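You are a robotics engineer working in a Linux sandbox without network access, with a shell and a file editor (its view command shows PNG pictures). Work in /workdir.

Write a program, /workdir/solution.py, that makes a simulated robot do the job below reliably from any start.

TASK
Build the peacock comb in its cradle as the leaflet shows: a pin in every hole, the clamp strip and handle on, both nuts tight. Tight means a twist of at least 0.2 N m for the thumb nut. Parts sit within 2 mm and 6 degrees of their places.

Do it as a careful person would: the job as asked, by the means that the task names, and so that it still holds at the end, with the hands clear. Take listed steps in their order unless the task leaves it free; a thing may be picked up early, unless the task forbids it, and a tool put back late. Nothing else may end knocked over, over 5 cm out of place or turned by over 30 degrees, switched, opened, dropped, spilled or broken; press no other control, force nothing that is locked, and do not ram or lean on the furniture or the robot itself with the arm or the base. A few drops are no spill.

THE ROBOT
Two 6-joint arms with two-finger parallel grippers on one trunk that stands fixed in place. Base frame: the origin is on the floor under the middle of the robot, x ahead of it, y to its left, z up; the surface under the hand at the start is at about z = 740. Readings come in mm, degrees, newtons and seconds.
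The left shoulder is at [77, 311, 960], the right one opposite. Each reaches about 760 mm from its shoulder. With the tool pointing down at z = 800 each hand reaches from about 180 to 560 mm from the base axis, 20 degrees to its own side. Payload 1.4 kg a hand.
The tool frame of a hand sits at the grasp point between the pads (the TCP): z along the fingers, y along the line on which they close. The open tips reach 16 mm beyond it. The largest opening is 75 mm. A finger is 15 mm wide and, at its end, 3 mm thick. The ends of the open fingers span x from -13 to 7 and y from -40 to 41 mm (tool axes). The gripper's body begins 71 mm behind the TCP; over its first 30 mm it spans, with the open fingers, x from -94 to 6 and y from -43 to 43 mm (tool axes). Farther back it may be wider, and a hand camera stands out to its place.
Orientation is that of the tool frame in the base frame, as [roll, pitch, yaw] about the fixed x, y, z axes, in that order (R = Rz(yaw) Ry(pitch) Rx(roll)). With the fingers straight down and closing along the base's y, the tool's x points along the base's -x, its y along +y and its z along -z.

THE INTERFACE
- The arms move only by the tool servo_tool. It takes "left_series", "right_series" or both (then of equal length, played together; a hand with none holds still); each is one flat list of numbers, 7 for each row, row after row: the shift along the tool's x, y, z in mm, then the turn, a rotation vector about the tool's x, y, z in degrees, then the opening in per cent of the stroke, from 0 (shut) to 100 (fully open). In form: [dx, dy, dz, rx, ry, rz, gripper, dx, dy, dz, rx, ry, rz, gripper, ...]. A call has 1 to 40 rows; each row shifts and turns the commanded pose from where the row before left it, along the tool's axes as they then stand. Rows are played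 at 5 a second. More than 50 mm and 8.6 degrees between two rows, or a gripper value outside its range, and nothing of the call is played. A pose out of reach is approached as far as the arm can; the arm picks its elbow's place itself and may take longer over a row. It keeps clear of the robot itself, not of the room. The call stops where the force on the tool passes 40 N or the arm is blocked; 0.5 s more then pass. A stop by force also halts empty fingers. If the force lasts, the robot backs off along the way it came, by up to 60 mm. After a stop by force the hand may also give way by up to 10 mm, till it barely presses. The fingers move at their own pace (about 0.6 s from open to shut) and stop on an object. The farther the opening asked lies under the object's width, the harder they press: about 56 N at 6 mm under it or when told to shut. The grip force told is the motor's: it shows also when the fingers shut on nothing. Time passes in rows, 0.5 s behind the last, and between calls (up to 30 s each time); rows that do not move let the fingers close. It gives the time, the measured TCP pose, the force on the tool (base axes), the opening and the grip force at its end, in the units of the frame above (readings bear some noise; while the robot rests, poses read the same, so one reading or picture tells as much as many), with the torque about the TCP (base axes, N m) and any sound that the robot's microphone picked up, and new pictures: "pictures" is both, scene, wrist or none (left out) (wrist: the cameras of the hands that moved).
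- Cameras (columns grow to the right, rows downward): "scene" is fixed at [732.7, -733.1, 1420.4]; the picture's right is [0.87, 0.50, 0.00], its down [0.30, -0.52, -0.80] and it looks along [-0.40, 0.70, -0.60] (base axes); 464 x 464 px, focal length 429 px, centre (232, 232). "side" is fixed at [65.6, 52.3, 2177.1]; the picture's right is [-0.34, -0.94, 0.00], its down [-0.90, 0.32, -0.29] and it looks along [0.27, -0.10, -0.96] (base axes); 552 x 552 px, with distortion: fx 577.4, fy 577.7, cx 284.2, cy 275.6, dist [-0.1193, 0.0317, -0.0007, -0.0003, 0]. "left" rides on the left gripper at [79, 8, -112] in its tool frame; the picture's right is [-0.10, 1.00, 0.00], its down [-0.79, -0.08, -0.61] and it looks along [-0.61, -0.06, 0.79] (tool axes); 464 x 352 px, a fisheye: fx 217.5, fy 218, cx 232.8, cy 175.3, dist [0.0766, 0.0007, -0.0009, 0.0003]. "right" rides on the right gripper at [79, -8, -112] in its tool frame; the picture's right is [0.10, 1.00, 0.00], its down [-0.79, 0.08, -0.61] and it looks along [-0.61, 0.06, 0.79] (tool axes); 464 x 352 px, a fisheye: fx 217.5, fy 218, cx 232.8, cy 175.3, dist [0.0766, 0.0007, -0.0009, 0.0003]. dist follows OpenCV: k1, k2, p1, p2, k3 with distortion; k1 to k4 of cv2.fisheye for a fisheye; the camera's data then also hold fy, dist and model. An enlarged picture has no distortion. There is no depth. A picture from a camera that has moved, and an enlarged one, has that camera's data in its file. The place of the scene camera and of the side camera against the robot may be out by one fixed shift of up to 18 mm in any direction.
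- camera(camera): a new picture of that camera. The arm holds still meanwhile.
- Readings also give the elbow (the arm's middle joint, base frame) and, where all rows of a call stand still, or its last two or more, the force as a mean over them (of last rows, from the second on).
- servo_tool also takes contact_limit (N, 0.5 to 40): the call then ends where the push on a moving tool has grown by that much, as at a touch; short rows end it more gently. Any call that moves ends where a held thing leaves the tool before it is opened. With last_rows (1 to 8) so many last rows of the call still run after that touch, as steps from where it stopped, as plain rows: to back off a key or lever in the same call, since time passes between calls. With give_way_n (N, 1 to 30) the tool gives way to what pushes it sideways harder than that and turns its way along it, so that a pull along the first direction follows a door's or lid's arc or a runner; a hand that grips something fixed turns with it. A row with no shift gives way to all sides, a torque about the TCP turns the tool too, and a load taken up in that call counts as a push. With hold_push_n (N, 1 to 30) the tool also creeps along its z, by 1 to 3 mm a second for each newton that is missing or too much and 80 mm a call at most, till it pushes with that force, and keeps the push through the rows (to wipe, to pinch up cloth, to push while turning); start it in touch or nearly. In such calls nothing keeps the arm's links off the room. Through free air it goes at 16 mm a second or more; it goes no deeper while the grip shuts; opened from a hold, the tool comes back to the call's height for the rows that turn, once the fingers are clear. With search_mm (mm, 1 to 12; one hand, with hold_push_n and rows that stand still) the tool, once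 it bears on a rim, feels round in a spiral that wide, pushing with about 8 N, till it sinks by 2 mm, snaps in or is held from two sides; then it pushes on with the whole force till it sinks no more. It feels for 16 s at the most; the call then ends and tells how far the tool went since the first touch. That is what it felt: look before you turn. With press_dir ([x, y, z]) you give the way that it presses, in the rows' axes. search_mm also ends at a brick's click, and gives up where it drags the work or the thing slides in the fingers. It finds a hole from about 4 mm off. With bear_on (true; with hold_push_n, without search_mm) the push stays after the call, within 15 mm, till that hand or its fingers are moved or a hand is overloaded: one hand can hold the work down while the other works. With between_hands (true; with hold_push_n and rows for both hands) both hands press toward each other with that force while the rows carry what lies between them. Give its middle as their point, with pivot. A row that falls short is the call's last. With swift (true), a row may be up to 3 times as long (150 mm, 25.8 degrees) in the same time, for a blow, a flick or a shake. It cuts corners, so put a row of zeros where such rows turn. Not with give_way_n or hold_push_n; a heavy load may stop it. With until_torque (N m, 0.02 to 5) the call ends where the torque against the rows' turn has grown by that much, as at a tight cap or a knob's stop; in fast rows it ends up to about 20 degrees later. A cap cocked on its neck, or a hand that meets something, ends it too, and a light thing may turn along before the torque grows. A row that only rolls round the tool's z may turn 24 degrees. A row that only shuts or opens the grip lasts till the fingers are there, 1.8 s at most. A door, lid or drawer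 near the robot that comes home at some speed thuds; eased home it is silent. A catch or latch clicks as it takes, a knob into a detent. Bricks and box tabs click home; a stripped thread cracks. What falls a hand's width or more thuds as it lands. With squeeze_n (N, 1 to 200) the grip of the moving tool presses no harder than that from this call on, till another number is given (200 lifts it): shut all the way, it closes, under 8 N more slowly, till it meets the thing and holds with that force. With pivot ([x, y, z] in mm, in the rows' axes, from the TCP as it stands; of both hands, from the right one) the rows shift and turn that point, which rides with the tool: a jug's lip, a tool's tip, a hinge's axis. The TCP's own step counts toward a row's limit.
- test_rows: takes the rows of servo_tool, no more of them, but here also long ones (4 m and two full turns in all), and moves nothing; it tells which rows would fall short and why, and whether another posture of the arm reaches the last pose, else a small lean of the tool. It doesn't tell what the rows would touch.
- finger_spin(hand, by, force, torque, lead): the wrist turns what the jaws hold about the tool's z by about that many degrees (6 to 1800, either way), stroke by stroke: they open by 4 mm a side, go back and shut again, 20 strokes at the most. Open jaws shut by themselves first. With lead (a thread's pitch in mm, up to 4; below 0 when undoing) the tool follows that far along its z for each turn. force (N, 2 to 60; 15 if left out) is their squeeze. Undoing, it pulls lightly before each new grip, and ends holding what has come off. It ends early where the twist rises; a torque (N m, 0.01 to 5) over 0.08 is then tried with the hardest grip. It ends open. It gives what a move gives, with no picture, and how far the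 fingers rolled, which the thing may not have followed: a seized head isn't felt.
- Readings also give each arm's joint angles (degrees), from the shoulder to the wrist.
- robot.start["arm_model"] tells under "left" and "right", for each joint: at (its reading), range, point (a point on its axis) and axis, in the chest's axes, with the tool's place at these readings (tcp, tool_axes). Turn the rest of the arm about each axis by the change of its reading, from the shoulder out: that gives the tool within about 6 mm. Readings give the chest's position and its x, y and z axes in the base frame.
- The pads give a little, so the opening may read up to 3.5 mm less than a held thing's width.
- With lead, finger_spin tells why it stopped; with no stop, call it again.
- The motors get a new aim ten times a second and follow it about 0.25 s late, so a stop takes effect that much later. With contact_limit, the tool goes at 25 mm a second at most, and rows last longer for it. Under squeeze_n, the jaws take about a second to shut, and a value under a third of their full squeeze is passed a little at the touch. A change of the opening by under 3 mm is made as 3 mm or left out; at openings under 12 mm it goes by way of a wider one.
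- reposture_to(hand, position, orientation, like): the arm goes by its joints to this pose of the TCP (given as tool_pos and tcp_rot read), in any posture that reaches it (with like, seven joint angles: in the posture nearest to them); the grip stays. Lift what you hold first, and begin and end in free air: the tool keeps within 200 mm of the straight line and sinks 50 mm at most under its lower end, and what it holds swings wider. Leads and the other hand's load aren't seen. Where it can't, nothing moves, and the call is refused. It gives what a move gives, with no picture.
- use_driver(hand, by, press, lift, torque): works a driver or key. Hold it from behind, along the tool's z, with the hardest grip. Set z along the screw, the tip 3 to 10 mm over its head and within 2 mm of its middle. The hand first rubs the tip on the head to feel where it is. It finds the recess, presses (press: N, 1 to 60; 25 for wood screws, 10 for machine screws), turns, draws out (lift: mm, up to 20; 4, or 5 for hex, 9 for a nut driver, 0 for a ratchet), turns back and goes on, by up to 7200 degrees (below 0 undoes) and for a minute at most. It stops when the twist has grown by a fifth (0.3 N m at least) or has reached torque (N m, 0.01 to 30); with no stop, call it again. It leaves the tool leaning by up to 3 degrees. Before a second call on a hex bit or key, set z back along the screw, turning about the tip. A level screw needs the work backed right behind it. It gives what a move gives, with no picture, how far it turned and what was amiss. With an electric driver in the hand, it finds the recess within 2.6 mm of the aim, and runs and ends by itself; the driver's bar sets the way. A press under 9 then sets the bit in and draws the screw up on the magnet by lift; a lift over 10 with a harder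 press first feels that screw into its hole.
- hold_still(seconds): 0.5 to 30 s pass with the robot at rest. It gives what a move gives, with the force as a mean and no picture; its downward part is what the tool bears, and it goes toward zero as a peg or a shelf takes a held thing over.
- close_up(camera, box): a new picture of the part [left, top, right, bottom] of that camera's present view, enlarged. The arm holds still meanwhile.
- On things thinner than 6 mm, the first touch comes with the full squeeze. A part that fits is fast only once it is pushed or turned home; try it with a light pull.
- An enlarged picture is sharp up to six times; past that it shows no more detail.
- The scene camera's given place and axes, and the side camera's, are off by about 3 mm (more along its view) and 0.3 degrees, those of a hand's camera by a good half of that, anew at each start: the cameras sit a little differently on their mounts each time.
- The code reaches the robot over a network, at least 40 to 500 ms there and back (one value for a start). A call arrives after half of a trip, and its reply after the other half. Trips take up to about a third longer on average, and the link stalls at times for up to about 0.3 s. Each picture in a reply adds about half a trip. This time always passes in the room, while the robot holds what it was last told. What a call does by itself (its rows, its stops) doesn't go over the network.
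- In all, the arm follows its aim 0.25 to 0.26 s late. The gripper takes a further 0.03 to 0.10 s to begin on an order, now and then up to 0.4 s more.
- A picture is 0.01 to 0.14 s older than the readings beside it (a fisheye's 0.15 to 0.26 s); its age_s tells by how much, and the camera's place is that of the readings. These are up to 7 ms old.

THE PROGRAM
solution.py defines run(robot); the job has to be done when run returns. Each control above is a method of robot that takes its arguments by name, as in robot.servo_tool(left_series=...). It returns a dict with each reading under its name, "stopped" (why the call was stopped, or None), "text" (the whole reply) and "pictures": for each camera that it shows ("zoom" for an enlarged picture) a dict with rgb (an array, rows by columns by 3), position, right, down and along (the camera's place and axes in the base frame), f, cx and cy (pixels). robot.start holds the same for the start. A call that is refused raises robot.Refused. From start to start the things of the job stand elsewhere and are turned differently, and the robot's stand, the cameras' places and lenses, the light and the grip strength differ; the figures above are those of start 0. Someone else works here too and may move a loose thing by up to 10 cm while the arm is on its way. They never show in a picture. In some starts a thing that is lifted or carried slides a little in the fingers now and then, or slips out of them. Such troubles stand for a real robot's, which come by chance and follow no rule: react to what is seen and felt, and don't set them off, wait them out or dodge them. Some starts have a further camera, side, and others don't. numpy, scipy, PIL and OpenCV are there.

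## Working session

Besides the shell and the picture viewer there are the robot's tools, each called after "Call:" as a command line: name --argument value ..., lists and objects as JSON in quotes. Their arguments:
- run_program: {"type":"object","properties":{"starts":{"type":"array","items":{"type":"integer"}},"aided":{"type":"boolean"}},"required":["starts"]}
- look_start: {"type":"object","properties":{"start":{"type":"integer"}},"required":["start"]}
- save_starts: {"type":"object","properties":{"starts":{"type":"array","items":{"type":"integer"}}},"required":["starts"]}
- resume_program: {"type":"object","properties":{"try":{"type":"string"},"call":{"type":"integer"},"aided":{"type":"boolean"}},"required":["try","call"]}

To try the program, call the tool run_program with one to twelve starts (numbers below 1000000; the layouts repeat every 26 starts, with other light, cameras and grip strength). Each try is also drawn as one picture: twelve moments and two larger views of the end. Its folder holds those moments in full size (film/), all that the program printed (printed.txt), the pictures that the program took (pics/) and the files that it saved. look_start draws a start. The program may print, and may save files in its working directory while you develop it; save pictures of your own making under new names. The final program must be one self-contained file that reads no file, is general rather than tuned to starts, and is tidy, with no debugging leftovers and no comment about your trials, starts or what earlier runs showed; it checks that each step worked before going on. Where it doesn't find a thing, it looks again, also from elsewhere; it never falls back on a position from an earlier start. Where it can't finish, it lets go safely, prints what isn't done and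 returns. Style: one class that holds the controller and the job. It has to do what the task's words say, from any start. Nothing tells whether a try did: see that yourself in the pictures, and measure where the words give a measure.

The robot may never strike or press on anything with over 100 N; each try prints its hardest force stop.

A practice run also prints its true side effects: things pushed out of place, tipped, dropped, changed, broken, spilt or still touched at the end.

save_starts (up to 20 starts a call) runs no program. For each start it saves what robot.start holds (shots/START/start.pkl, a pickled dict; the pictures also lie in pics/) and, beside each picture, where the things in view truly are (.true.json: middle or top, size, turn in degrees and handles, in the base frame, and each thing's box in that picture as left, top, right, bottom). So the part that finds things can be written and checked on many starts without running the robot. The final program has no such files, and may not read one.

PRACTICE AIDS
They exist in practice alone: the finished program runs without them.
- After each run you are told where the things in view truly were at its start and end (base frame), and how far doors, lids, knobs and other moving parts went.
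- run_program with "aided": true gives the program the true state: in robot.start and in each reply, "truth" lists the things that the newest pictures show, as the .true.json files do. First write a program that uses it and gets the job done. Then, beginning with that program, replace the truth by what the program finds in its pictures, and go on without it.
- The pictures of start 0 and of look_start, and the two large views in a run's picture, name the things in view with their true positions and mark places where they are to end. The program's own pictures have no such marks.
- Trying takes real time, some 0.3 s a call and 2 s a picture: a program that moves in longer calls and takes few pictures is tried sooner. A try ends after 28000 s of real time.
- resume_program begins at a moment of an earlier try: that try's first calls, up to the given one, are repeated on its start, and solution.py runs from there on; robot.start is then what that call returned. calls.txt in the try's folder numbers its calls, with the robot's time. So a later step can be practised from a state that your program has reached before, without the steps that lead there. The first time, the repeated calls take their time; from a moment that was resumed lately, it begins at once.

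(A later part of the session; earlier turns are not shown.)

```bash
cd /workdir; cat src/a_core.py src/b_kit.py
```

```text
"""Builds the peacock comb: eight pins, the clamp strip, the handle and two thumb nuts.

The arms' readings are too coarse for this, so the hand cameras are used as the measure: shapes of
the kit are fitted to the edges in their pictures. All poses are 4 x 4 matrices in mm. The kit frame
has its origin on the floor under the middle of the comb bar, y along the bar and z up.
"""
from contextlib import suppress
from functools import lru_cache
from itertools import product
from types import SimpleNamespace

import cv2
import numpy as np
from scipy.spatial import ConvexHull
from scipy.spatial.distance import cdist
from scipy.spatial.transform import Rotation

X, Y, Z = np.eye(3)
DEG = np.pi / 180


# ---------------------------------------------------------------- poses

def unit(v):
    return v / (np.linalg.norm(v, axis=-1, keepdims=True) + 1e-12)


def frame(p=(0, 0, 0), R=None):
    T = np.eye(4)
    T[:3, 3] = p
    if R is not None:
        T[:3, :3] = R
    return T


def spin(vector):
    """Rotation matrix of a rotation vector in degrees."""
    return Rotation.from_rotvec(np.asarray(vector, float) * DEG).as_matrix()


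def turn_of(R):
    """Rotation vector, in degrees, of a rotation matrix."""
    return Rotation.from_matrix(R).as_rotvec() / DEG


def inv(T):
    return frame(-T[:3, :3].T @ T[:3, 3], T[:3, :3].T)


def at(T, points):
    return np.asarray(points, float) @ T[:3, :3].T + T[:3, 3]


def nudge(step, pivot):
    """The motion that turns by step[3:] about the pivot and shifts by step[:3]."""
    R = spin(step[3:])
    return frame(pivot + step[:3] - R @ pivot, R)


def between(A, B, pivot):
    """The step that takes pose A to pose B, about the pivot."""
    D = B @ inv(A)
    return np.r_[at(D, pivot) - pivot, turn_of(D[:3, :3])]


def lean(heading, pitch):
    """Tool axes with the fingers pitched from straight down toward the heading."""
    return spin(Z * heading) @ spin(-Y * pitch) @ np.diag([-1.0, 1.0, -1.0])


def spread(shift, turn, axes=np.eye(3)):
    """Covariance of a step with these deviations along and about the given axes."""
    A = np.kron(np.eye(2), axes)
    return A @ np.diag(np.r_[np.broadcast_to(shift, 3), np.broadcast_to(turn, 3)] ** 2) @ A.T


# ---------------------------------------------------------------- shapes

UNKNOWN, MAPLE, PLY, TABLE, WALNUT, HOLE, RED, BRASS, STEEL, ROBOT = range(10)
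SHADE = np.array([0, 1, 1, -1, -1, -1, -1, 0, 0, -1])


def solid(points, material, flank=None):
    """A convex solid: its face planes with their materials, and its edges cut into short pieces."""
    points = np.asarray(points, float)
    hull = ConvexHull(points)
    pieces = []
    for i, (corners, others) in enumerate(zip(hull.simplices, hull.neighbors)):
        for k, j in enumerate(others):
            m, n = hull.equations[i, :3], hull.equations[j, :3]
            if i < j and m @ n < 0.9999:
                a, b = points[np.delete(corners, k)]
                cuts = np.linspace(a, b, int(np.linalg.norm(b - a) / 6) + 2)
                pieces += [(p, q, m, n) for p, q in zip(cuts, cuts[1:])]
    middle = (points.min(0) + points.max(0)) / 2
    planes = np.unique(hull.equations.round(5), axis=0)
    return SimpleNamespace(planes=planes, edges=np.array(pieces), points=points,
                           middle=middle, radius=np.linalg.norm(points - middle, axis=1).max(),
                           materials=np.where(planes[:, 2] > 0.9, material, flank or material))


def block(xs, ys, zs, material, flank=None):
    return solid([(x, y, z) for x in xs for y in ys for z in zs], material, flank)


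def turned(profile, material, place=(0, 0, 0), axes=np.eye(3), sides=24):
    """A convex solid of revolution from (radius, height) pairs."""
    angles = np.arange(sides) * 2 * np.pi / sides
    grow = 2 / (1 + np.cos(np.pi / sides))
    points = [(grow * r * np.cos(a), grow * r * np.sin(a), z) for r, z in profile for a in angles]
    return solid(at(frame(place, axes), points), material)


def shape(solids):
    edges, points = np.concatenate([s.edges for s in solids]), np.concatenate([s.points for s in solids])
    return SimpleNamespace(solids=solids, edges=edges, points=points, marks=np.unique(np.r_[points, edges[:, 0]], axis=0),
                           low=points.min(0), high=points.max(0))


def clearance(body, T, scene, least=20.0):
    """The least distance from a shape to the (shape, pose) pairs, if under the given one."""
    for other, S in scene:
        M = inv(S) @ T
        for a, b, motion in ((body, other, M), (other, body, inv(M))):
            marks = at(motion, a.marks)
            marks = marks[((marks > b.low - 20) & (marks < b.high + 20)).all(1)]
            for s in b.solids if len(marks) else ():
                least = min(least, (marks @ s.planes[:, :3].T + s.planes[:, 3]).max(1).min())
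    return least


def cast(origin, rays, scene):
    """Distance, material and face normal where each ray first meets the (shape, pose) pairs."""
    reach = np.full(len(rays), np.inf)
    material = np.zeros(len(rays), int)
    normal = np.zeros((len(rays), 3))
    for body, T in scene:
        o, d = at(inv(T), origin), rays @ T[:3, :3]
        for s in body.solids:
            c = s.middle - o
            near = np.flatnonzero(c @ c - (d @ c) ** 2 < s.radius ** 2)
            if not len(near):
                continue
            slope = d[near] @ s.planes[:, :3].T + 1e-12
            t = -(s.planes[:, :3] @ o + s.planes[:, 3]) / slope
            entries = np.where(slope < 0, t, -np.inf)
            enter = entries.max(1)
            hit = (enter < np.where(slope > 0, t, np.inf).min(1)) & (enter > 0) & (enter < reach[near])
            reach[near[hit]] = enter[hit]
            face = entries[hit].argmax(1)
            material[near[hit]] = s.materials[face]
            normal[near[hit]] = s.planes[face, :3] @ T[:3, :3].T
    return reach, material, normal


# ---------------------------------------------------------------- the kit's measures

TABLE_TOP, BOARD_TOP, BAR_TOP, STUD_TOP = 740.0, 753.0, 808.8, 846.3
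SKID_TOP, RACK_TOP = 761.0, 807.0
BOARD_X, BOARD_Y, TABLE_EDGE = (-180.0, 119.6), (-410.0, 410.0), -240.0
IN_FRONT = (480.0, 0.0, 0.0)
SIDES = {'left': 1, 'right': -1}
NEAR_ROW = [(-11.0, y) for y in (77.0, 33.0, -11.0, -55.0)]
FAR_ROW = [(11.0, y) for y in (-77.0, -33.0, 11.0, 55.0)]
RACK_X, RACK_Y = 20.0, (200.0, 242.0, 284.0, 326.0)
STUD_Y = 108.0
PIN_HEAD, PIN_SHANK = 12.0, 50.0
STRIP_THICK, FOOT_THICK, NUT_HIGH, NUT_WIDE = 8.0, 3.0, 15.0, 26.0
GRIP_HEIGHT = 34.0
STRIP_SEAT = BAR_TOP + PIN_HEAD
HANDLE_SEAT = STRIP_SEAT + STRIP_THICK
NUT_SEAT = HANDLE_SEAT + FOOT_THICK
THREAD_TOP, THREAD_PITCH = 838.0, 1.0
NUT_CLEAR = 38.0
NUT_STEP = 8
SNUG, TIGHT = 0.12, 0.33
LAY_BYS = [(-105, y) for y in range(-270, 271, 90)] + [(-55, -280), (-55, 280)]
LOOKOUTS = [((-190, 190, 1000), -8, 16), ((-70, 300, 1000), -20, 22), ((-200, 90, 930), 10, 10), ((-150, 400, 950), -30, 16)]


def bore(radius, x, y, z):
    return turned([(radius, -0.02), (radius, 0.02)], HOLE, (x, y, z), sides=16)


def kit_shape():
    solids = [block(BOARD_X, BOARD_Y, (TABLE_TOP, BOARD_TOP), PLY, TABLE),
              block((-21, 21), (-125, 125), (795, BAR_TOP), MAPLE)]
    for s in (1, -1):
        solids += [block((-30, 30), (94 * s, 136 * s), (BOARD_TOP, 795), WALNUT),
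                   block((-30, 30), (125.5 * s, 136 * s), (795, 803.7), WALNUT),
                   block((-30, -21.5), (94 * s, 125.5 * s), (795, 803.7), WALNUT),
                   block((21.5, 30), (94 * s, 125.5 * s), (795, 803.7), WALNUT),
                   block((8, 32), (175 * s, 351 * s), (793, RACK_TOP), WALNUT),
                   block((8, 32), (175 * s, 185 * s), (BOARD_TOP, 793), WALNUT),
                   block((8, 32), (341 * s, 351 * s), (BOARD_TOP, 793), WALNUT),
                   block((-120, -90), (200 + 66 * s, 200 + 74 * s), (BOARD_TOP, SKID_TOP), MAPLE),
                   turned([(3, BAR_TOP), (3, 841.5), (1, STUD_TOP)], STEEL, (0, STUD_Y * s, 0), sides=16)]
    return shape(solids)


def finger_solids(gap, sections):
    """Both fingers between cross-sections, each given as its z, its front and back x and its thickness in front."""
    def corners(side, z, front, back, thick):
        return [(x, side * (y + gap / 2), z) for x, t in ((front, thick), (back, min(thick, 2))) for y in (0, t)]
    return [solid([c for section in part for c in corners(side, *section)], ROBOT) for side in (1, -1) for part in sections]


FINGER_END = [(16.1, 5.2, -6.5, 1.1), (12, 7.3, -9.7, 1.8), (-14.1, 7.3, -30.3, 6.33)]
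FINGER_ROOT = [(-14.1, 7.3, -30.3, 6.33), (-66, 7.3, -71.3, 28)]
FINGER_BRACE = [(-14.1, 7.3, -34, 6.33), (-66, 7.3, -100, 28)]


@lru_cache(maxsize=None)
def hand_shape(gap):
    """The fingers, the gripper's body, the wrist and the camera, in the tool frame."""
    return shape(finger_solids(gap, (FINGER_END, FINGER_BRACE))
                 + [block((-98, 6), (-48, 48), (-101, -66), ROBOT), block((-78, -10), (-34, 34), (-200, -101), ROBOT),
                    block((6, 93), (-22, 22), (-132, -97), ROBOT)])


KIT = kit_shape()
COMB = shape(KIT.solids[1:])
DESK = shape([block((TABLE_EDGE, 500), (-700, 700), (700, TABLE_TOP), TABLE)])
PIN = shape([turned([(6, 0), (6, PIN_HEAD - 0.7), (5.3, PIN_HEAD)], BRASS),
             turned([(0.25, -PIN_SHANK), (1, 4 - PIN_SHANK), (1, 0)], STEEL, sides=12)])
STRIP = shape([block((-19, 19), (-125, 125), (0, STRIP_THICK), WALNUT)]
              + [bore(3.75, 0, STUD_Y * s, STRIP_THICK) for s in (1, -1)])
HANDLE = shape([block((-11, 11), (63 * s, 121 * s), (0, FOOT_THICK), BRASS) for s in (1, -1)]
               + [block((-11, 11), (63 * s, 66 * s), (FOOT_THICK, 44), BRASS) for s in (1, -1)]
               + [turned([(7, -63), (10, -35), (10.7, 0), (10, 35), (7, 63)], RED, (0, 0, GRIP_HEIGHT), spin(X * 90))]
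               + [bore(3.5, 0, STUD_Y * s, FOOT_THICK) for s in (1, -1)])
NUT = shape([turned([(12.8, 5), (12.8, NUT_HIGH - 1), (12.2, NUT_HIGH)], BRASS, sides=32), turned([(7.5, 0), (7.5, 5)], BRASS),
             bore(3.1, 0, 0, NUT_HIGH)])


def ground(points):
    x, y = points[..., 0], points[..., 1]
    return np.where((x > BOARD_X[0]) & (x < BOARD_X[1]) & (np.abs(y) < BOARD_Y[1]), BOARD_TOP, TABLE_TOP)


def lies_low(T):
    """Tells whether a part lies on the ground rather than in a rack or on the comb."""
    return T[2, 3] < RACK_TOP - 10


def grip(point, pad, heading, pitch, roll=0.0):
    """The tool's pose against a thing when the pad point (tool frame) lies at its point."""
    R = spin(Y * roll) @ lean(heading, pitch)
    return frame(point - R @ np.asarray(pad, float), R)


def way_out(T):
    """The way up between the jaws of a tool at this pose."""
    return unit(Z - T[2, 1] * T[:3, 1])


def tilted(*tilts):
    """Turns of a part, from pairs of a tilt and the number of directions in which it is wanted."""
    return [spin(Z * a) @ spin(Y * tilt) for tilt, count in tilts for a in np.arange(count) * 360 / count]


def lying(kind, R, place):
    """The pose of a part, turned so, with its middle over a place and its lowest point level with it."""
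    return frame(place - np.r_[(R @ kind.middle)[:2], (kind.body.points @ R[2]).min()], R)


# What is known of each kind of part.
#   material, middle, size: the patch that shows best
#   rests, lifts: how it may be found lying, and how high over the ground
#   shifts, stray: places along its length to be tried, and how far a guess may be out in place and turn
#   width, opening, turns: the jaws on it and round it, and the turns that leave it the same
#   grips, spare_grips: holds with their costs, for putting it in place and for laying it down anew
#   lays, leeway: how to lay it down (the best way first), and tilts from which it falls that way
#   entry, leads: its height when it meets the comb, and the points that meet it
STUDS = np.array([(0, STUD_Y * s, 0) for s in (1, -1)])
ENDWISE, ALL_ROUND = tilted((0, 2)), tilted((0, 24))
PAD = np.array([1, 0, 11.5])
PINS = SimpleNamespace(
    name='pin', body=PIN, material=BRASS, middle=Z * 6, size=(13, 13),
    rests=tilted((84, 24), (180, 1)), lifts=(0,), shifts=(0,), stray=(3.7, 10),
    width=12, opening=26, turns=ALL_ROUND, round=True, entry=BAR_TOP + PIN_SHANK, leads=np.array([-Z * PIN_SHANK]),
    grips=[(((p - 36) / 12) ** 2, grip(Z * 7.5, (1.5, 0, 12), 0, p)) for p in range(24, 61, 6)]
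    + [(1 + (p - 48) / 12, grip(Z * 8.8, (-1.2, 0, 13), 0, p)) for p in range(48, 67, 6)],
    spare_grips=[(0, grip(Z * 6.5, (-1, 0, 12.5), 0, p)) for p in range(-165, 181, 15)],
    lays=(tilted((84, 12)),), leeway=(0, 15, -15, 30, -30))
STRIPS = SimpleNamespace(
    name='clamp strip', body=STRIP, material=WALNUT, middle=Z * 4, size=(246, 38),
    rests=tilted((0, 1), (15, 2)), lifts=(0, 4, 8), shifts=range(-72, 73, 18), stray=((6, 6, 1.5), (1.5, 1.5, 3)),
    width=38, opening=54, turns=ENDWISE, round=False, entry=STUD_TOP, leads=STUDS,
    grips=[(((p - 24) / 12) ** 2 + (y / 20) ** 2 + (d - 9) / 2, grip((0, y, 4), (0, 0, d), -90, p))
           for p in range(12, 49, 6) for y in (0, 15, 30) for d in (9, 13, 15)],
    spare_grips=[((y / 20) ** 2 + (d - 9) / 2, grip((0, y, 4), (0, 0, d), -90, p))
                 for p in range(-12, 49, 12) for y in (-40, 0, 40) for d in (9, 13, 15)],
    lays=([spin(Z * a) for a in (-15, 0, 15)],), leeway=(0,))
HANDLES = SimpleNamespace(
    name='handle', body=HANDLE, material=RED, middle=Z * GRIP_HEIGHT, size=(124, 20),
    rests=tilted((0, 1), (25, 2), (65, 2), (90, 2), (115, 2)), lifts=(0,), shifts=range(-36, 37, 18), stray=(6, (3, 10, 3)),
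    width=20, opening=38, turns=ENDWISE, round=False, entry=STUD_TOP, leads=STUDS,
    grips=[(((p - 24) / 12) ** 2 + (y / 20) ** 2 + (r / 20) ** 2, grip((0, y, GRIP_HEIGHT), (0, 0, 6), -90, p, r))
           for p in range(12, 49, 6) for y in (0, 15) for r in (-30, -15, 0, 15, 30)]
    + [(2 + (d - 6) / 5 + ((p - 15) / 20) ** 2, grip(Z * GRIP_HEIGHT, (0, 0, d), -90, p, side * r))
       for p in (0, 15, 30) for side in (1, -1) for r in range(45, 90, 7) for d in (6, 11)],
    spare_grips=[((d - 6) / 4 + (p / 30) ** 2, grip(Z * GRIP_HEIGHT, (0, 0, d), -90, p, r))
                 for p in (-12, 0, 15, 30) for r in range(-140, 141, 10) for d in (6, 11)],
    lays=([spin(Z * a) for a in (-30, 0, 30)], tilted((90, 2))), leeway=(0, 6, -6, 12, -12))
NUTS = SimpleNamespace(
    name='thumb nut', body=NUT, material=BRASS, middle=Z * 9, size=(24, 24),
    rests=tilted((0, 1), (25, 6), (50, 10), (90, 12), (135, 6), (180, 1)), lifts=(0,), shifts=(0,), stray=(3.7, 10),
    width=25.6, opening=42, turns=ALL_ROUND, round=True, entry=STUD_TOP, leads=np.zeros((1, 3)),
    grips=[(((p - 22) / 12) ** 2, grip(Z * 10, PAD, 0, p)) for p in range(16, 66, 6)],
    spare_grips=[(d / 2, grip(Z * 10, PAD + Z * d, 0, p)) for p in range(-176, 180, 8) for d in (0, 2.5)],
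    lays=(tilted((0, 1)), tilted((45, 4)), tilted((90, 4))), leeway=(0, 8, -8, 16, -16, 24, -24))
```

```bash
cd /workdir; cat src/c_vision.py src/d_arm.py
```

```text
# ---------------------------------------------------------------- pictures

def make_view(picture):
    """A picture with its lens; its pose is the camera's as read, in the base frame."""
    axes = np.array([picture['right'], picture['down'], picture['along']], float).T
    rgb = np.asarray(picture['rgb'])[:, :, :3].astype(np.float32)
    return SimpleNamespace(
        rgb=rgb, smooth=cv2.GaussianBlur(rgb, (0, 0), 0.6), maps={},
        pose=frame(picture['position'], Rotation.from_matrix(axes).as_matrix()),
        f=np.array([picture['f'], picture.get('fy', picture['f'])], float),
        centre=np.array([picture['cx'], picture['cy']], float) - 0.5,
        lens=picture.get('model'), dist=picture.get('dist'), size=np.array(rgb.shape[1::-1]), faith=150, hidden=[])


def project(view, points):
    """Pixels of points; those behind the camera land far outside the picture."""
    x, y, z = np.moveaxis((points - view.pose[:3, 3]) @ view.pose[:3, :3], -1, 0)
    r = np.hypot(x, y) + 1e-9
    if view.lens == 'fisheye':
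        k = view.dist
        t = np.arctan2(r, z)
        seen = t < 1.0
        scale = t * (1 + t * t * (k[0] + t * t * (k[1] + t * t * (k[2] + t * t * k[3])))) / r
        x, y = x * scale, y * scale
    else:
        seen = z > r * (0.8 if view.lens else 0.2)
        z = np.where(seen, z, 1e9)
        x, y = x / z, y / z
        if view.lens:
            k1, k2, p1, p2, k3 = view.dist
            s = x * x + y * y
            scale = 1 + s * (k1 + s * (k2 + s * k3))
            x, y = (x * scale + 2 * p1 * x * y + p2 * (s + 2 * x * x),
                    y * scale + 2 * p2 * x * y + p1 * (s + 2 * y * y))
    return np.where(seen[..., None], np.stack([x, y], -1) * view.f + view.centre, -1e4)


def inside(view, pixels, margin=2):
    return ((pixels > margin) & (pixels < view.size - 1 - margin)).all(-1)


def sample(image, pixels):
    """Interpolated picture values at an array of pixels (rows by columns by 2)."""
    return cv2.remap(image, pixels.astype(np.float32), None, cv2.INTER_LINEAR, borderMode=cv2.BORDER_REPLICATE)


def outline(view, body, T, others=(), spacing=3.0):
    """Points on the edges of a shape that should show in the view, with the kind of each edge."""
    eye = view.pose[:3, 3]
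    a, b, m, n = np.moveaxis(body.edges, 1, 0)
    to_eye = at(inv(T), eye) - a
    front_m, front_n = (m * to_eye).sum(1) > 0, (n * to_eye).sum(1) > 0
    keep = (front_m != front_n) | (front_m & ((m * n).sum(1) < 0.5))
    a, b = at(T, a[keep]), at(T, b[keep])
    ua, ub = project(view, a), project(view, b)
    keep = (inside(view, ua) | inside(view, ub)) & (np.minimum(ua, ub) > -9e3).all(1)
    a, b, length = a[keep], b[keep], np.linalg.norm(ub - ua, axis=1)[keep] + 1e-9
    marks = np.arange(spacing / 2, length.sum(), spacing)
    k = np.searchsorted(np.cumsum(length), marks)
    points = b[k] + (a[k] - b[k]) * ((np.cumsum(length)[k] - marks) / length[k])[:, None]
    along = unit(b[k] - a[k])
    rays = unit(points - eye)
    across = unit(np.cross(rays, along))
    aside = across * 1.0 / view.f[0]
    reach, material, normal = cast(eye, unit(np.r_[rays - aside, rays + aside, rays]), [(body, T), *others])
    material, normal = material.reshape(3, -1)[:2], normal.reshape(3, -1, 3)
    visible = reach[2 * len(rays):] > np.linalg.norm(points - eye, axis=1) - 0.5
    same = material[0] == material[1]
    fold = (normal[0] * normal[1]).sum(1) < 0.7
    sign = (SHADE[material[1]] - SHADE[material[0]]) // 2 * (SHADE[material].prod(0) != 0)
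    weight = np.where(sign != 0, 1.0, np.where(same, 0.4, 0.7))
    keep = visible & (~same | fold) & inside(view, project(view, points))
    return SimpleNamespace(points=points[keep], along=along[keep], across=across[keep], sign=sign[keep],
                           weight=weight[keep], material=material.T[keep])


def normals(view, points, along, across):
    """Pixels of edge points, and the picture's direction across each edge."""
    u = project(view, points)
    t = unit(project(view, points + along * 0.1) - u)
    n = np.stack([-t[..., 1], t[..., 0]], -1)
    side = ((project(view, points + across * 0.1) - u) * n).sum(-1, keepdims=True)
    return u, n * np.sign(side)


def edge_candidates(view, line, u, n, reach, count=4):
    """The strongest steps in the picture across each edge point: offsets in pixels, and strengths."""
    offsets = np.arange(-reach - 2, reach + 2.5, 1.0)
    t = np.stack([-n[:, 1], n[:, 0]], 1)
    pixels = u[:, None] + n[:, None] * offsets[:, None]
    profile = sum(sample(view.smooth, pixels + t[:, None] * s) for s in (-1, 0, 1)) / 3
    step = (profile[:, 2:] - profile[:, :-2]) / 2
    slope = np.where(line.sign[:, None] != 0, step.mean(2) * line.sign[:, None], np.sqrt((step ** 2).mean(2)))
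    slope = np.maximum(slope, 0) * inside(view, pixels[:, 1:-1], 1)
    before, here, after = slope[:, :-2], slope[:, 1:-1], slope[:, 2:]
    contrast = here / (profile[:, 2:-2].mean(2) + 15)
    strength = np.where((here >= before) & (here > after), contrast ** 2 / (contrast ** 2 + 0.06 ** 2), 0)
    place = offsets[2:-2] + (after - before) / (2 * np.maximum(2 * here - before - after, 1e-6))
    brass = np.log((profile[..., 1] + 6) / (profile[..., 2] + 6)) + np.maximum(0, profile[..., 1] - 225) / 40
    toward = np.diff((line.material == BRASS).astype(int))
    strength *= np.where(toward != 0, 0.55 + 0.45 * np.tanh(toward * (brass[:, 4:] - brass[:, :-4]) / 0.1 - 0.5), 1)
    best = np.argsort(-strength * (1 + 0.1 * contrast), axis=1)[:, :count]
    return np.take_along_axis(np.clip(place, -99, 99), best, 1), np.take_along_axis(strength, best, 1)


def fit(views, body, T, cov, pivot=None, others=(), spacing=3.0, passes=(10, 4, 2), guess=None, starts=24):
    """Moves a shape from pose T, within the covariance, onto the edges in the views.

    The result has the pose, its covariance, and the share of the expected edges that was found:
    of all, and of those that fix the shape in its least supported direction.
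    """
    pivot = T[:3, 3].copy() if pivot is None else pivot
    prior, T = T, T if guess is None else guess
    stiffness = np.linalg.inv(cov + np.eye(6) * 1e-8)
    random = np.random.default_rng(0)
    result = SimpleNamespace(pose=T, cov=cov, found=0.0, weakest=0.0, count=0, support=0.0)
    for index, reach in enumerate(passes):
        rows = []
        base = between(prior, T, pivot)
        moved = pivot + base[:3]
        for view in views:
            line = outline(view, body, T, [*others, *view.hidden], spacing)
            if len(line.points):
                u, n = normals(view, line.points, line.along, line.across)
                slide = np.stack([((project(view, line.points + e * 0.05) - u) * n).sum(1) / 0.05 for e in (X, Y, Z)], 1)
                rows.append((np.c_[slide, np.cross(line.points - moved, slide) * DEG], line.weight,
                             line.weight * min(1.0, view.faith / len(u)), *edge_candidates(view, line, u, n, reach)))
        if not rows:
            return result
        J, weight, trust, place, strength = (np.concatenate(c) for c in zip(*rows))
        steps = np.zeros((1, 6))
        if index == 0:
            tries = random.multivariate_normal(np.zeros(6), cov, starts)
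            size = np.sqrt(((tries @ J.T) ** 2).mean(1, keepdims=True))
            steps = np.r_[steps, tries * np.minimum(1, 0.5 * reach / (size + 1e-9))]
        for width in np.geomspace(max(0.3 * reach, 0.8), max(0.1 * reach, 0.6), 8):
            miss = place - (steps @ J.T)[:, :, None]
            match = strength * np.exp(-0.5 * (miss / width) ** 2)
            pull = trust[:, None] * match / (match.sum(2, keepdims=True) + 0.25) / width ** 2
            H = np.einsum('mn,ni,nj->mij', pull.sum(2), J, J, optimize=True) + stiffness
            steps = np.linalg.solve(H, ((pull * place).sum(2) @ J - stiffness @ base)[:, :, None])[:, :, 0]
        total = steps + base
        score = np.log1p(match.sum(2) / 0.25) @ trust - 0.5 * ((total @ stiffness) * total).sum(1)
        best = score.argmax()
        T = nudge(steps[best], moved) @ T
        hits = match[best].max(1)
        expected, met = ((J[:, :3].T * w) @ J[:, :3] + 1e-6 * np.eye(3) for w in (weight, weight * hits))
        result = SimpleNamespace(pose=T, cov=np.linalg.inv(H[best]), found=hits @ weight / weight.sum(), count=len(J),
                                 weakest=np.linalg.eigvals(np.linalg.solve(expected, met)).real.min(), support=hits @ weight)
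    return result


def edge_maps(view, blur):
    """How near each pixel is to a step of brightness (12 directions) or of colour (12 more)."""
    if blur not in view.maps:
        level = cv2.GaussianBlur(view.rgb.mean(2), (0, 0), 1.5) + 15
        gx, gy = (cv2.Sobel(view.smooth, cv2.CV_32F, *d) / 8 / level[:, :, None] for d in ((1, 0), (0, 1)))
        steps = [gx * np.cos(a) + gy * np.sin(a) for a in np.arange(12) * np.pi / 6]
        full = np.sqrt((gx ** 2 + gy ** 2).mean(2))
        maps = []
        for step in [np.maximum(s.mean(2), 0) for s in steps] + [np.sqrt((s ** 2).mean(2)) for s in steps]:
            strength = (step ** 2 / (step ** 2 + 0.08 ** 2) * (step > 0.88 * full)).astype(np.float32)
            near = cv2.GaussianBlur(cv2.dilate(strength, np.ones((blur | 1,) * 2, np.uint8)), (0, 0), blur / 2)
            maps.append(near - 0.7 * cv2.blur(near, (8 * blur + 1,) * 2))
        view.maps[blur] = np.array(maps)
    return view.maps[blur]


def rate(view, line, motions, blur):
    """How well an outline lies on the picture's edges after each of many rigid motions."""
    scores = []
    for M in np.array_split(motions, len(motions) * len(line.points) // 200000 + 1):
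        R = M[:, :3, :3].transpose(0, 2, 1)
        u, n = normals(view, line.points @ R + M[:, None, :3, 3], line.along @ R, line.across @ R)
        angle = np.arctan2(n[..., 1], n[..., 0]) + np.pi * (line.sign < 0)
        kind = np.round(angle / (np.pi / 6)).astype(int) % 12 + 12 * (line.sign == 0)
        seen = inside(view, u)
        column, row = np.moveaxis(np.round(u).astype(int) * seen[..., None], -1, 0)
        scores.append((edge_maps(view, blur)[kind, row, column] * seen) @ line.weight)
    return np.concatenate(scores)


def search(views, body, T, cov, pivot, others=(), spacing=6.0, count=3000, blurs=(6, 4, 3), keep=4):
    """The few best poses of a shape within a wide covariance, by trying many."""
    random = np.random.default_rng(0)
    lines = [outline(v, body, T, [*others, *v.hidden], spacing) for v in views]
    steps = random.multivariate_normal(np.zeros(6), cov, count)
    for index, blur in enumerate(blurs):
        if index:
            parents = np.repeat(steps[:count // 100], 30, 0)
            steps = np.r_[steps[:count // 100], parents + random.multivariate_normal(np.zeros(6), cov, len(parents)) * 0.35 ** index]
        motions = np.tile(np.eye(4), (len(steps), 1, 1))
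        motions[:, :3, :3] = spin(steps[:, 3:])
        motions[:, :3, 3] = pivot + steps[:, :3] - motions[:, :3, :3] @ pivot
        order = np.argsort(-sum(rate(v, line, motions, blur) for v, line in zip(views, lines)))
        steps, motions = steps[order], motions[order]
    return [M @ T for M in motions[:keep]]


# Shares of a shape's edges that count as a sighting where it is expected, and anywhere.
BARELY_SEEN, WELL_SEEN = 0.16, 0.25
CELL = 3.0
FLOOR_PLAN = np.moveaxis(np.mgrid[-237:150:CELL, -540:540:CELL], 0, -1)


def tints(view, scene):
    """A picture laid flat on the work surface: where it is bare as far as known, and where a part's colour shows there."""
    points = np.dstack([FLOOR_PLAN, cv2.blur(ground(FLOOR_PLAN), (5, 5)) + 8])
    eye, pixels = view.pose[:3, 3], project(view, points)
    _, material, normal = cast(eye, unit(points - eye).reshape(-1, 3), [*scene, *view.hidden])
    material = np.where(normal[:, 2] > 0.9, material, UNKNOWN).reshape(points.shape[:2]) * inside(view, pixels)
    r, g, b = np.moveaxis(np.log(sample(view.smooth, pixels) + 6), 2, 0)
    colour = np.dstack([g - b, r - g, (r + g) / 2])
    odd, bare = np.zeros(colour.shape), np.zeros(material.shape)
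    for zone in (PLY, TABLE):
        mask = cv2.erode((material == zone).astype(np.uint8), np.ones((2, 2))).astype(float)
        usual = (colour * mask[..., None]).sum((0, 1)) / (mask.sum() + 1e-9)
        for size in (0.5, 0.35, 0.25):
            plain = mask / (1 + (np.linalg.norm((colour - usual) * (3, 3, 1), axis=2) / size) ** 4)
            usual = cv2.GaussianBlur(colour * plain[..., None], (0, 0), 12) / (cv2.GaussianBlur(plain, (0, 0), 12)[..., None] + 1e-9)
        odd += (colour - usual) * mask[..., None]
        bare += mask
    yellow, red, light = np.moveaxis(odd, 2, 0)
    shares = {BRASS: np.maximum((yellow - 0.1) / 0.35, (light - 0.15) / 0.2 * (red < 0)),
              RED: (red - yellow - 0.15) / 0.4, WALNUT: (-light - 0.2) / 0.3 * (yellow < 0.1)}
    return points, bare, {material: np.clip(share, 0, 1) for material, share in shares.items()}


def spots(view, scene, kind, count):
    """The likeliest places of a kind of part in a picture: score, the camera, a point on the ray and a heading."""
    points, bare, shares = tints(view, scene)
    length, width = kind.size
    n = int(length / CELL / 2) + 4
    cells = np.moveaxis(np.mgrid[-n:n + 1, -n:n + 1], 0, -1) * CELL
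    headings = [0] if kind.round else range(0, 180, 4)
    scores = []
    for heading in headings:
        x, y = np.moveaxis(cells @ spin(Z * heading)[:2, :2], -1, 0)
        beyond = np.hypot(x, np.maximum(np.abs(y) - (length - width) / 2, 0)) - width / 2
        core, seen, rim = (cv2.filter2D(image, -1, mask / mask.sum(), borderType=cv2.BORDER_CONSTANT) for image, mask in (
            (shares[kind.material], beyond < 0), (bare, beyond < 0), (shares[kind.material], (beyond > 5) & (beyond < 11))))
        scores.append(core / (0.25 + 0.75 * seen) - rim)
    best, heading, result = np.max(scores, 0), np.argmax(scores, 0), []
    for _ in range(count):
        k = np.unravel_index(best.argmax(), best.shape)
        result.append(SimpleNamespace(score=best[k], eye=view.pose[:3, 3], point=points[k], heading=headings[heading[k]]))
        best[np.linalg.norm(points - points[k], axis=2) < 10 + length / 2] = 0
    return result


def distinct(places):
    """The likely spots from the best down, each place once."""
    kept = []
    for spot in sorted(places, key=lambda spot: -spot.score):
        if spot.score > 0.3 and all(np.linalg.norm(spot.point - other.point) > 14 for other in kept):
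            kept.append(spot)
    return kept[:7]


def rest_poses(kind, spot):
    """The ways in which a part may lie with its patch on a spot's ray."""
    poses, ray = [], spot.point - spot.eye
    for R, lift in product(spin(Z * spot.heading) @ kind.rests, kind.lifts):
        level = ground(spot.point) + lift
        middle = spot.eye + ray * (at(lying(kind, R, Z * level), kind.middle)[2] - spot.eye[2]) / ray[2]
        poses.append(lying(kind, R, np.r_[middle[:2], level]))
    return poses


def fit_part(views, kind, T, cov, others, pivot=None, passes=(30, 10, 4), guess=None):
    """Fits a part. A round one has no turn about its axis; a long one is judged by its ends where two views allow."""
    if kind.round:
        flat = np.eye(6)
        flat[3:, 3:] -= np.outer(T[:3, 2], T[:3, 2])
        cov = flat @ cov @ flat
    seen = fit(views, kind.body, T, cov, at(T, kind.middle) if pivot is None else pivot, others, 4, passes, guess)
    seen.merit = seen.found if kind.round or len(views) < 2 else seen.weakest
    return seen


def fit_any(views, kind, poses, others):
    """The best fit of a resting part from several rough poses; its merit falls if it seems to float."""
    def attempt(T, passes, guess=None):
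        seen = fit_part(views, kind, T, spread(*kind.stray, T[:3, :3]), others, passes=passes, guess=guess)
        afloat = max(0, abs(clearance(kind.body, seen.pose, others)) - 1)
        seen.merit *= (0.92 + 0.08 * seen.pose[2, 2]) / (1 + (afloat / 4) ** 2)
        return seen
    rough = sorted(((attempt(T, (30, 10)), T) for T in poses), key=lambda pair: -pair[0].merit)
    return max((attempt(T, (10, 4, 4), seen.pose) for seen, T in rough[:8]), key=lambda seen: seen.merit)


# ---------------------------------------------------------------- the arm's chain

JOINTS = [0, 1, 3, 4, 5, 6]
STROKE = 75.0


def read_pose(reply, name):
    return frame(reply[name + '_tool_pos'], Rotation.from_euler('xyz', reply[name + '_tcp_rot'], degrees=True).as_matrix())


def make_chain(model, chest):
    return SimpleNamespace(
        zero=np.array(model['at'])[JOINTS], limits=np.array(model['range'])[JOINTS],
        points=np.array(model['point'])[JOINTS] + chest, axes=unit(np.array(model['axis'])[JOINTS]),
        tool=frame(np.array(model['tcp']) + chest, Rotation.from_matrix(np.array(model['tool_axes']).T).as_matrix()))


def forward(chain, q):
    """Tool pose, its step for one degree of each joint, and the points on the joints' axes."""
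    T, points, axes = np.eye(4), [], []
    for R, point, axis in zip(spin(chain.axes * (q - chain.zero)[:, None]), chain.points, chain.axes):
        points.append(at(T, point))
        axes.append(T[:3, :3] @ axis)
        T = T @ frame(point - R @ point, R)
    T = T @ chain.tool
    return T, np.r_[np.cross(axes, T[:3, 3] - np.array(points)).T * DEG, np.array(axes).T], np.array(points)


def inverse(chain, goal, q, margin=0.0):
    """Joint angles for a tool pose, from a guess; and by how much they miss it."""
    weight = np.array([1, 1, 1, 4, 4, 4.0])
    low, high = chain.limits[:, 0] + margin, chain.limits[:, 1] - margin
    low[2] = max(low[2], 5 * margin)
    last = np.inf
    for _ in range(40):
        T, J, _ = forward(chain, q)
        miss = between(T, goal, T[:3, 3]) * weight
        if abs(np.linalg.norm(miss) - last) < 0.01 or np.linalg.norm(miss) < 0.01:
            break
        last = np.linalg.norm(miss)
        J = J * weight[:, None]
        q = np.clip(q + np.linalg.solve(J.T @ J + (0.01 + 1.5e-4 * last ** 2) * np.eye(6), J.T @ miss), low, high)
    return q, np.linalg.norm(miss)


def swing(start, end, arch=0.0):
    """Postures on the joints' own way, eased at both ends and arched upward by the shoulder."""
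    count = int((np.abs(end - start).max() + 2 * arch) / 3.5) + 3
    return [start + (end - start) * (1 - np.cos(a)) / 2 - np.eye(6)[1] * arch * np.sin(a) for a in np.linspace(0, np.pi, count + 1)[1:]]


def skeleton(chain, q):
    """Points along the arm's links, the hand and its camera."""
    T, _, points = forward(chain, q)
    joints = np.r_[points[1:4], at(T, [(-44, 0, -200), (-44, 0, -100), (0, 0, 0), (90, 0, -112)])]
    return np.linspace(joints[:-1], joints[1:], 6, axis=1).reshape(-1, 3)


def trunk_room(chain, q):
    """How much nearer the arm may come to the trunk's beam and mast; the wrist needs more room than the hand."""
    x, y, z = skeleton(chain, q)[6:].T
    beam = np.hypot(np.maximum(x - 110, 0), np.maximum(z - 900, 0)) - np.repeat([110, 110, 100, 80, 80], 6)
    return min(beam.min(), np.hypot(x, y).min() - 175)


def torques(chain, q):
    """Roughly what gravity puts on each joint, in N m."""
    T, J, points = forward(chain, q)
    places = [points[0], points[1:3].mean(0), points[2:4].mean(0), points[4], points[5], at(T, (-44, 0, -90))]
    weights = np.outer([0, 1.2, 1.3, 0.45, 0.4, 0.7], -9.81e-3 * Z)
    return np.array([np.cross(places[j:] - points[j], weights[j:]).sum(0) @ J[3:, j] for j in range(6)])


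# What the readings miss is learnt as seven blocks of six numbers: the joints' zero errors, their sag,
# their play and their scale errors, then a step of the base, one of the tool and a passing rest.
ERROR_START = np.r_[np.zeros(12), -0.16, -0.05, -0.03, 0, -0.05, -0.03, np.zeros(24)]
PASSING = np.array([0.5, 0.5, 0.5, 0.12, 0.12, 0.12])
ERROR_SPREAD = np.r_[[2.5] * 6, 0.1, 0.15, 0.15, 0.6, 0.6, 0.6, [0.04] * 6, [0.4] * 6,
                     9, 9, 3, 0.3, 0.3, 0.8, 2, 2, 2, 0.3, 0.3, 0.3, PASSING]
MID_POSTURE = np.array([0, 40, 85, 40, 90, 0])
PLAY = 0.3

# The lag of a joint behind its command: a bias, its growth with load, the friction band, and a
# passing part for either direction.
DRAG_START = np.array([[0, 0, band, 0, 0] for band in (0.26, 0.88, 0.46, 0.44, 0.34, 0.39)], float)
DRAG_SPREAD = np.array([0.2, 0.03, 0.15, 0.12, 0.12])
SCATTER = np.array([0.1, 0.15, 0.25, 0.27, 0.15, 0.13])
LEAST_STEP = np.array([0.06, 0.2, 0.2, 0.35, 0.25, 0.25])


def true_pose(hand, q, slack):
    """The tool's pose in the kit frame at these readings, and its slopes by joints and by errors."""
    zero, sag, play, scale, base, mount, rest = hand.error.reshape(7, 6)
    load, swing = torques(hand.chain, q), (q - MID_POSTURE) / 50
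    T, J, _ = forward(hand.chain, q + zero + sag * load + play * slack + scale * swing)
    B = nudge(base, BAR_TOP * Z) @ hand.to_kit
    T = B @ T @ nudge(mount, np.zeros(3))
    J = np.kron(np.eye(2), B[:3, :3]) @ J
    lever = np.eye(6)
    lever[:3, 3:] = np.cross(np.eye(3), T[:3, 3] - BAR_TOP * Z).T * DEG
    slopes = np.c_[J, J * load, J * slack, J * swing, lever, np.kron(np.eye(2), T[:3, :3]), np.eye(6)]
    return nudge(rest, T[:3, 3]) @ T, J, slopes


def drag_terms(chain, q, sense):
    return np.c_[np.ones(6), torques(chain, q), sense, sense > 0, sense < 0]


def demands(T, points, across, up, turn, slide=-Z):
    """Weights on a step of the tool: the points may miss by so many mm, if they can still slide there."""
    rows = [np.c_[np.zeros((3, 3)), np.eye(3) / turn]]
    for point in np.atleast_2d(points):
        moves = np.c_[np.eye(3), np.cross(np.eye(3), point - T[:3, 3]).T * DEG]
        rows += [(moves[:2] - np.outer(slide[:2] / slide[2], moves[2])) / across, moves[2:] / up]
    return np.concatenate(rows)
```

```bash
cd /workdir; cat src/e_ctrl.py
```

```text
# ---------------------------------------------------------------- the controller and the job

class Unfinished(Exception):
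    """A step that could not be done."""


class CombBuilder:

    def __init__(self, robot):
        self.robot = robot
        self.reply = robot.start
        racked = [(PINS, frame((RACK_X, y * side, RACK_TOP))) for side in (1, -1) for y in RACK_Y]
        self.things = [SimpleNamespace(kind=kind, pose=pose, last=None, loose=True, idle=[])
                       for kind, pose in [(STRIPS, None), (HANDLES, None), (NUTS, None), (NUTS, None), *racked]]
        chest = np.array(robot.start['chest position'], float)
        self.hands = []
        for name, side in SIDES.items():
            chain = make_chain(robot.start['arm_model'][name], chest)
            read = read_pose(robot.start, name)
            eye = inv(read) @ make_view(robot.start['pictures'][name]).pose
            self.hands.append(SimpleNamespace(
                name=name, side=side, chain=chain, q=chain.zero, slack=np.zeros(6), aim=read, astray=False,
                gap=STROKE, opening=100.0, to_kit=inv(frame(IN_FRONT)), load=None, grip=None, nut=None, view=None, eye=eye, eye_as_read=eye,
                troubles=[],
                error=ERROR_START.copy(), error_cov=np.diag(ERROR_SPREAD ** 2),
                drag=DRAG_START.copy(), drag_cov=np.tile(np.diag(DRAG_SPREAD ** 2), (6, 1, 1))))
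        self.take_readings(robot.start)

    # ------------------------------------------------------------ readings

    def take_readings(self, reply):
        self.reply = reply
        for hand in self.hands:
            hand.gap = reply[hand.name + '_finger_gap']
            self.note_pose(hand, read_pose(reply, hand.name), np.array(reply[hand.name + '_joint angles'], float)[JOINTS])

    def note_pose(self, hand, read, q):
        """Refines the joint angles by the tool's pose as read."""
        T, J, _ = forward(hand.chain, q)
        weight = 1 / np.array([0.08, 0.08, 0.08, 0.04, 0.04, 0.04])
        miss = between(T, read, T[:3, 3]) * weight
        self.follow(hand, q + np.linalg.lstsq(np.r_[J * weight[:, None], np.eye(6) / 0.05], np.r_[miss, np.zeros(6)], rcond=None)[0])
        self.carry(hand)

    def carry(self, hand):
        if hand.load:
            hand.load.pose = self.pose(hand) @ hand.grip

    def follow(self, hand, q):
        """Notes a change of the joints: it takes up their play, and what was learnt in passing fades."""
        hand.slack = np.clip(hand.slack + (q - hand.q) / (PLAY / 2), -1, 1)
        travel = np.abs(q - hand.q)
        keep = np.r_[np.ones(36), np.full(6, np.exp(-np.linalg.norm(travel) / 30))]
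        hand.error = hand.error * keep
        hand.error_cov = hand.error_cov * np.outer(keep, keep) + np.diag((1 - keep ** 2) * ERROR_SPREAD ** 2)
        keep = np.r_[1, 1, 1, np.full(2, np.exp(-np.linalg.norm(travel) / 15))]
        hand.drag = hand.drag * keep
        hand.drag_cov = hand.drag_cov * np.outer(keep, keep) + np.diag((1 - keep ** 2) * DRAG_SPREAD ** 2)
        hand.q = q

    def pose(self, hand):
        return true_pose(hand, hand.q, hand.slack)[0]

    def doubt(self, hand):
        """The covariance of the tool's pose."""
        slopes = true_pose(hand, hand.q, hand.slack)[2]
        return slopes @ hand.error_cov @ slopes.T

    # ------------------------------------------------------------ moving

    def posture(self, hand, goal, q=None, margin=2.0):
        """Readings at which the tool truly stands at the goal, and by how much they miss it."""
        q = hand.q if q is None else q
        for _ in range(3):
            T = true_pose(hand, q, hand.slack)[0]
            q, miss = inverse(hand.chain, forward(hand.chain, q)[0] @ inv(T) @ goal, q, margin)
            if miss > 40:
                break
        return q, miss

    def solve(self, hand, goal, margin=2.0):
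        """The posture for a pose anywhere, or None if it is out of reach."""
        facing = self.heading(hand, goal[:3, 3]) * hand.chain.axes[0, 2]
        q, miss = self.posture(hand, goal, np.r_[facing, MID_POSTURE[1:]], margin)
        return q if miss < 0.5 and trunk_room(hand.chain, q) > 3 * margin else None

    def line(self, hand, goal, step=15.0, start=None):
        """Postures along the straight way to the goal, as far as the arm reaches."""
        q = hand.q if start is None else start
        T = true_pose(hand, q, hand.slack)[0]
        way = between(T, goal, T[:3, 3])
        count = int(max(np.linalg.norm(way[:3]) / step, np.linalg.norm(way[3:]) / 5)) + 1
        path = []
        for share in np.arange(1, count + 1) / count:
            q, miss = self.posture(hand, nudge(way * share, T[:3, 3]) @ T, q)
            if miss > 1.5:
                break
            path.append(q)
        return path

    def play(self, hand, path=(), gap=None, picture=False, free=True, **limits):
        """Takes the joints along a path, leading each by its friction and play; tells whether all of it ran."""
        if hand.astray and len(path):
            self.reset_aim(hand)
        if gap is not None:
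            hand.opening = float(np.clip(100 * gap / STROKE, 0, 100))
        path = np.array([hand.q, *path])
        steps = np.diff(path, axis=0)
        senses = np.sign(steps) * (np.abs(steps).sum(0) > 0.7 * LEAST_STEP)
        stages = [(path[0], 0.8 * senses[0])] if len(steps) else []
        aims = []
        for q, sense in stages + list(zip(path[1:], senses)):
            lead = (drag_terms(hand.chain, q, sense) * hand.drag).sum(1)
            lead += hand.error[12:18] * (hand.slack - np.sign(sense)) * (sense != 0)
            command = np.clip(q + lead, *hand.chain.limits.T)
            aims.append(forward(hand.chain, command)[0])
        start = hand.q
        for q in path[1:-1]:
            self.follow(hand, q)
        ran = self.send(hand, aims, picture, limits)
        if ran and free and len(steps):
            self.learn_drag(hand, command, senses[-1] * (np.abs(path[-1] - start) > 0.7 * LEAST_STEP))
        return ran

    def send(self, hand, aims, picture, limits):
        """Plays a series of commanded poses; tells whether all of it ran."""
        rows = []
        for aim in aims:
            step = inv(hand.aim) @ aim
            for left in range(int(max(np.linalg.norm(step[:3, 3]) / 45, np.linalg.norm(turn_of(step[:3, :3])) / 8)) + 1, 0, -1):
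                # The robot takes rows in tenths of a mm and hundredths of a degree.
                step = inv(hand.aim) @ aim
                shift, turn = np.round(step[:3, 3] / left, 1), np.round(turn_of(step[:3, :3]) / left, 2)
                rows.append([*shift, *turn, hand.opening])
                hand.aim = hand.aim @ frame(shift, spin(turn))
        rows += [[0, 0, 0, 0, 0, 0, hand.opening]] * (4 if picture else 2)
        hand.view = None
        while rows:
            series, rows = rows[:40], rows[40:]
            reply = self.robot.servo_tool(**{hand.name + '_series': [float(v) for row in series for v in row]},
                                          pictures='wrist' if picture and not rows else 'none', **limits)
            short = bool(reply['stopped']) or 'out of reach' in reply['text']
            if short:
                break
        self.take_readings(reply)
        hand.astray = hand.astray or short
        if hand.name in reply.get('pictures', {}):
            hand.view = self.place_view(hand, reply['pictures'][hand.name])
        self.check_loads()
        return not short

    def check_loads(self):
        for hand in self.hands:
            if hand.load and hand.gap < 1:
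                thing, hand.load = hand.load, None
                thing.pose = None
                raise Unfinished(f'the {thing.kind.name} slipped out of the fingers')

    def reset_aim(self, hand):
        """Sets the commanded pose anew, which a stop leaves unknown."""
        hand.aim = read_pose(self.reply, hand.name)
        angles = Rotation.from_matrix(hand.aim[:3, :3]).as_euler('xyz', degrees=True)
        with suppress(self.robot.Refused):
            self.take_readings(self.robot.reposture_to(hand=hand.name, position=hand.aim[:3, 3].tolist(), orientation=angles.tolist(),
                                                       like=list(self.reply[hand.name + '_joint angles'])))
            hand.astray = bool(self.reply['stopped'])
        hand.drag_cov[:, 0, 0] += DRAG_SPREAD[0] ** 2

    def learn_drag(self, hand, command, sense):
        """Learns from a free move how the joints lag."""
        terms = drag_terms(hand.chain, hand.q, sense)
        for j in np.flatnonzero(sense):
            gain = hand.drag_cov[j] @ terms[j]
            variance = terms[j] @ gain + SCATTER[j] ** 2
            surprise = np.clip(command[j] - hand.q[j] - terms[j] @ hand.drag[j], -0.6, 0.6)
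            hand.drag[j] += gain * surprise / variance
            hand.drag_cov[j] -= np.outer(gain, gain) / variance

    def trim(self, hand, goal, weigh, tries=8):
        """Brings the tool to the goal with the fewest joints, till the weighed miss is under 1; gives that miss."""
        choices = (np.arange(1, 64)[:, None] >> np.arange(6)) & 1
        misses, drag = [], hand.drag.copy()
        for _ in range(tries):
            T, J, _ = true_pose(hand, hand.q, hand.slack)
            miss, slopes = weigh @ between(T, goal, T[:3, 3]), weigh @ J
            misses.append(np.linalg.norm(miss))
            if misses[-1] < 1:
                break
            if len(misses) > 3 and min(misses[-3:]) > max(2, 0.8 * misses[-4]):
                # Something is in the way, so the lag just learnt was no friction.
                hand.drag = drag
                break
            best = (np.inf, None)
            for chosen in choices:
                A = slopes * chosen
                step = np.linalg.solve(A.T @ A + 0.02 * np.eye(6), A.T @ miss)
                step = np.sign(step) * np.maximum(np.abs(step), LEAST_STEP) * chosen
                cost = np.sum((miss - slopes @ step) ** 2) + np.sum((A * SCATTER) ** 2)
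                best = min(best, (cost, tuple(step)))
            if best[0] > 0.8 * miss @ miss:
                break
            step = np.array(best[1])
            count = int(np.abs(step).max() / 1.0) + 1
            self.play(hand, [hand.q + step * (k + 1) / count for k in range(count)])
        T = self.pose(hand)
        return np.linalg.norm(weigh @ between(T, goal, T[:3, 3]))

    # ------------------------------------------------------------ looking

    def other(self, hand):
        return self.hands[hand is self.hands[0]]

    def scenery(self, *left_out):
        """Shapes and poses of all parts whose place is known, and of the table."""
        return [(DESK, np.eye(4))] + [(t.kind.body, t.pose) for t in self.things if t.pose is not None and not any(t is o for o in left_out)]

    def scene(self, *left_out):
        return [(KIT, np.eye(4))] + self.scenery(*left_out)

    def outer_shape(self, hand):
        return hand_shape(round(hand.gap)), self.pose(hand)

    def place_view(self, hand, picture, enlarged=False):
        """Places a hand's picture by the kit's edges in it; this also corrects the hand's pose."""
        view = make_view(picture)
        self.note_pose(hand, view.pose @ inv(hand.eye_as_read), hand.q)
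        T, _, slopes = true_pose(hand, hand.q, hand.slack)
        view.pose, view.hidden = T @ hand.eye, [self.outer_shape(h) for h in (hand, self.other(hand))]
        view.faith = 12 if enlarged else 150
        cov = self.doubt(hand) + spread(0.25, 0.06)
        pivot, others = T[:3, 3], self.scenery()
        seen = fit([view], KIT, np.eye(4), cov, pivot, others, *((5, (20, 6)) if enlarged else ()))
        if not enlarged and (seen.found < 0.35 or np.trace(cov[:3, :3]) > 30):
            for guess in search([view], KIT, np.eye(4), cov + spread(3, 1), pivot, others, keep=2):
                other = fit([view], KIT, np.eye(4), cov, pivot, others, guess=guess)
                seen = other if other.support > seen.support else seen
        view.sure = seen.found > 0.3 and seen.count > (30 if enlarged else 50)
        if view.sure:
            gain = hand.error_cov @ slopes.T @ np.linalg.inv(cov)
            hand.error = hand.error + gain @ between(T, inv(seen.pose) @ T, pivot)
            hand.error_cov = hand.error_cov - gain @ (cov - seen.cov) @ gain.T
            view.pose = inv(seen.pose) @ view.pose
            view.hidden[0] = (view.hidden[0][0], inv(seen.pose) @ T)
            self.carry(hand)
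        log('   look#%d' % self.robot.n, hand.name[0], 'zoom' if enlarged else 'wide', between(T, inv(seen.pose) @ T, pivot), 'found %.2f n %d' % (seen.found, seen.count), '' if view.sure else 'UNSURE')
        return view

    def look(self, hand):
        if hand.view is None:
            hand.view = self.place_view(hand, self.robot.camera(camera=hand.name)['pictures'][hand.name])
        return hand.view

    def zoom(self, hand, points, margin=8):
        """An enlarged picture round these points, or None if they are out of sight."""
        view = self.look(hand)
        pixels = project(view, np.asarray(points, float))
        pixels = pixels[inside(view, pixels)]
        if not len(pixels):
            return None
        half = np.clip(np.ptp(pixels, axis=0).max() / 2 + margin, 39, 170)
        middle = np.clip((pixels.min(0) + pixels.max(0)) / 2, half, view.size - half)
        box = [int(round(v)) for v in (*(middle - half), *(middle + half))]
        return self.place_view(hand, self.robot.close_up(camera=hand.name, box=box)['pictures']['zoom'], True)

    def find_kit(self, camera):
        """Finds the kit roughly, by a fixed camera; tells whether it shows there."""
        T, middle = frame(IN_FRONT), 780 * Z
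        view = make_view(self.robot.camera(camera=camera)['pictures'][camera])
        guesses = search([view], KIT, T, spread((60, 90, 4), (0.2, 0.2, 10)), at(T, middle), [(DESK, T)], count=12000, blurs=(8, 5, 3))
        seen = max((fit([view], KIT, T, spread(8, (0.3, 0.3, 1)), at(T, middle), [(DESK, T)]) for T in guesses), key=lambda seen: seen.support)
        log('kit', at(seen.pose, middle), turn_of(seen.pose[:3, :3]), seen.found)
        for hand in self.hands:
            hand.to_kit = inv(frame(at(seen.pose, middle) * (1, 1, 0), spin(turn_of(seen.pose[:3, :3]) * Z)))
        return seen.found > 0.35

    def heading(self, hand, point):
        """The direction from the shoulder to a point."""
        x, y, _ = np.asarray(point) - at(hand.to_kit, hand.chain.points[0])
        return np.arctan2(y, x) / DEG
```

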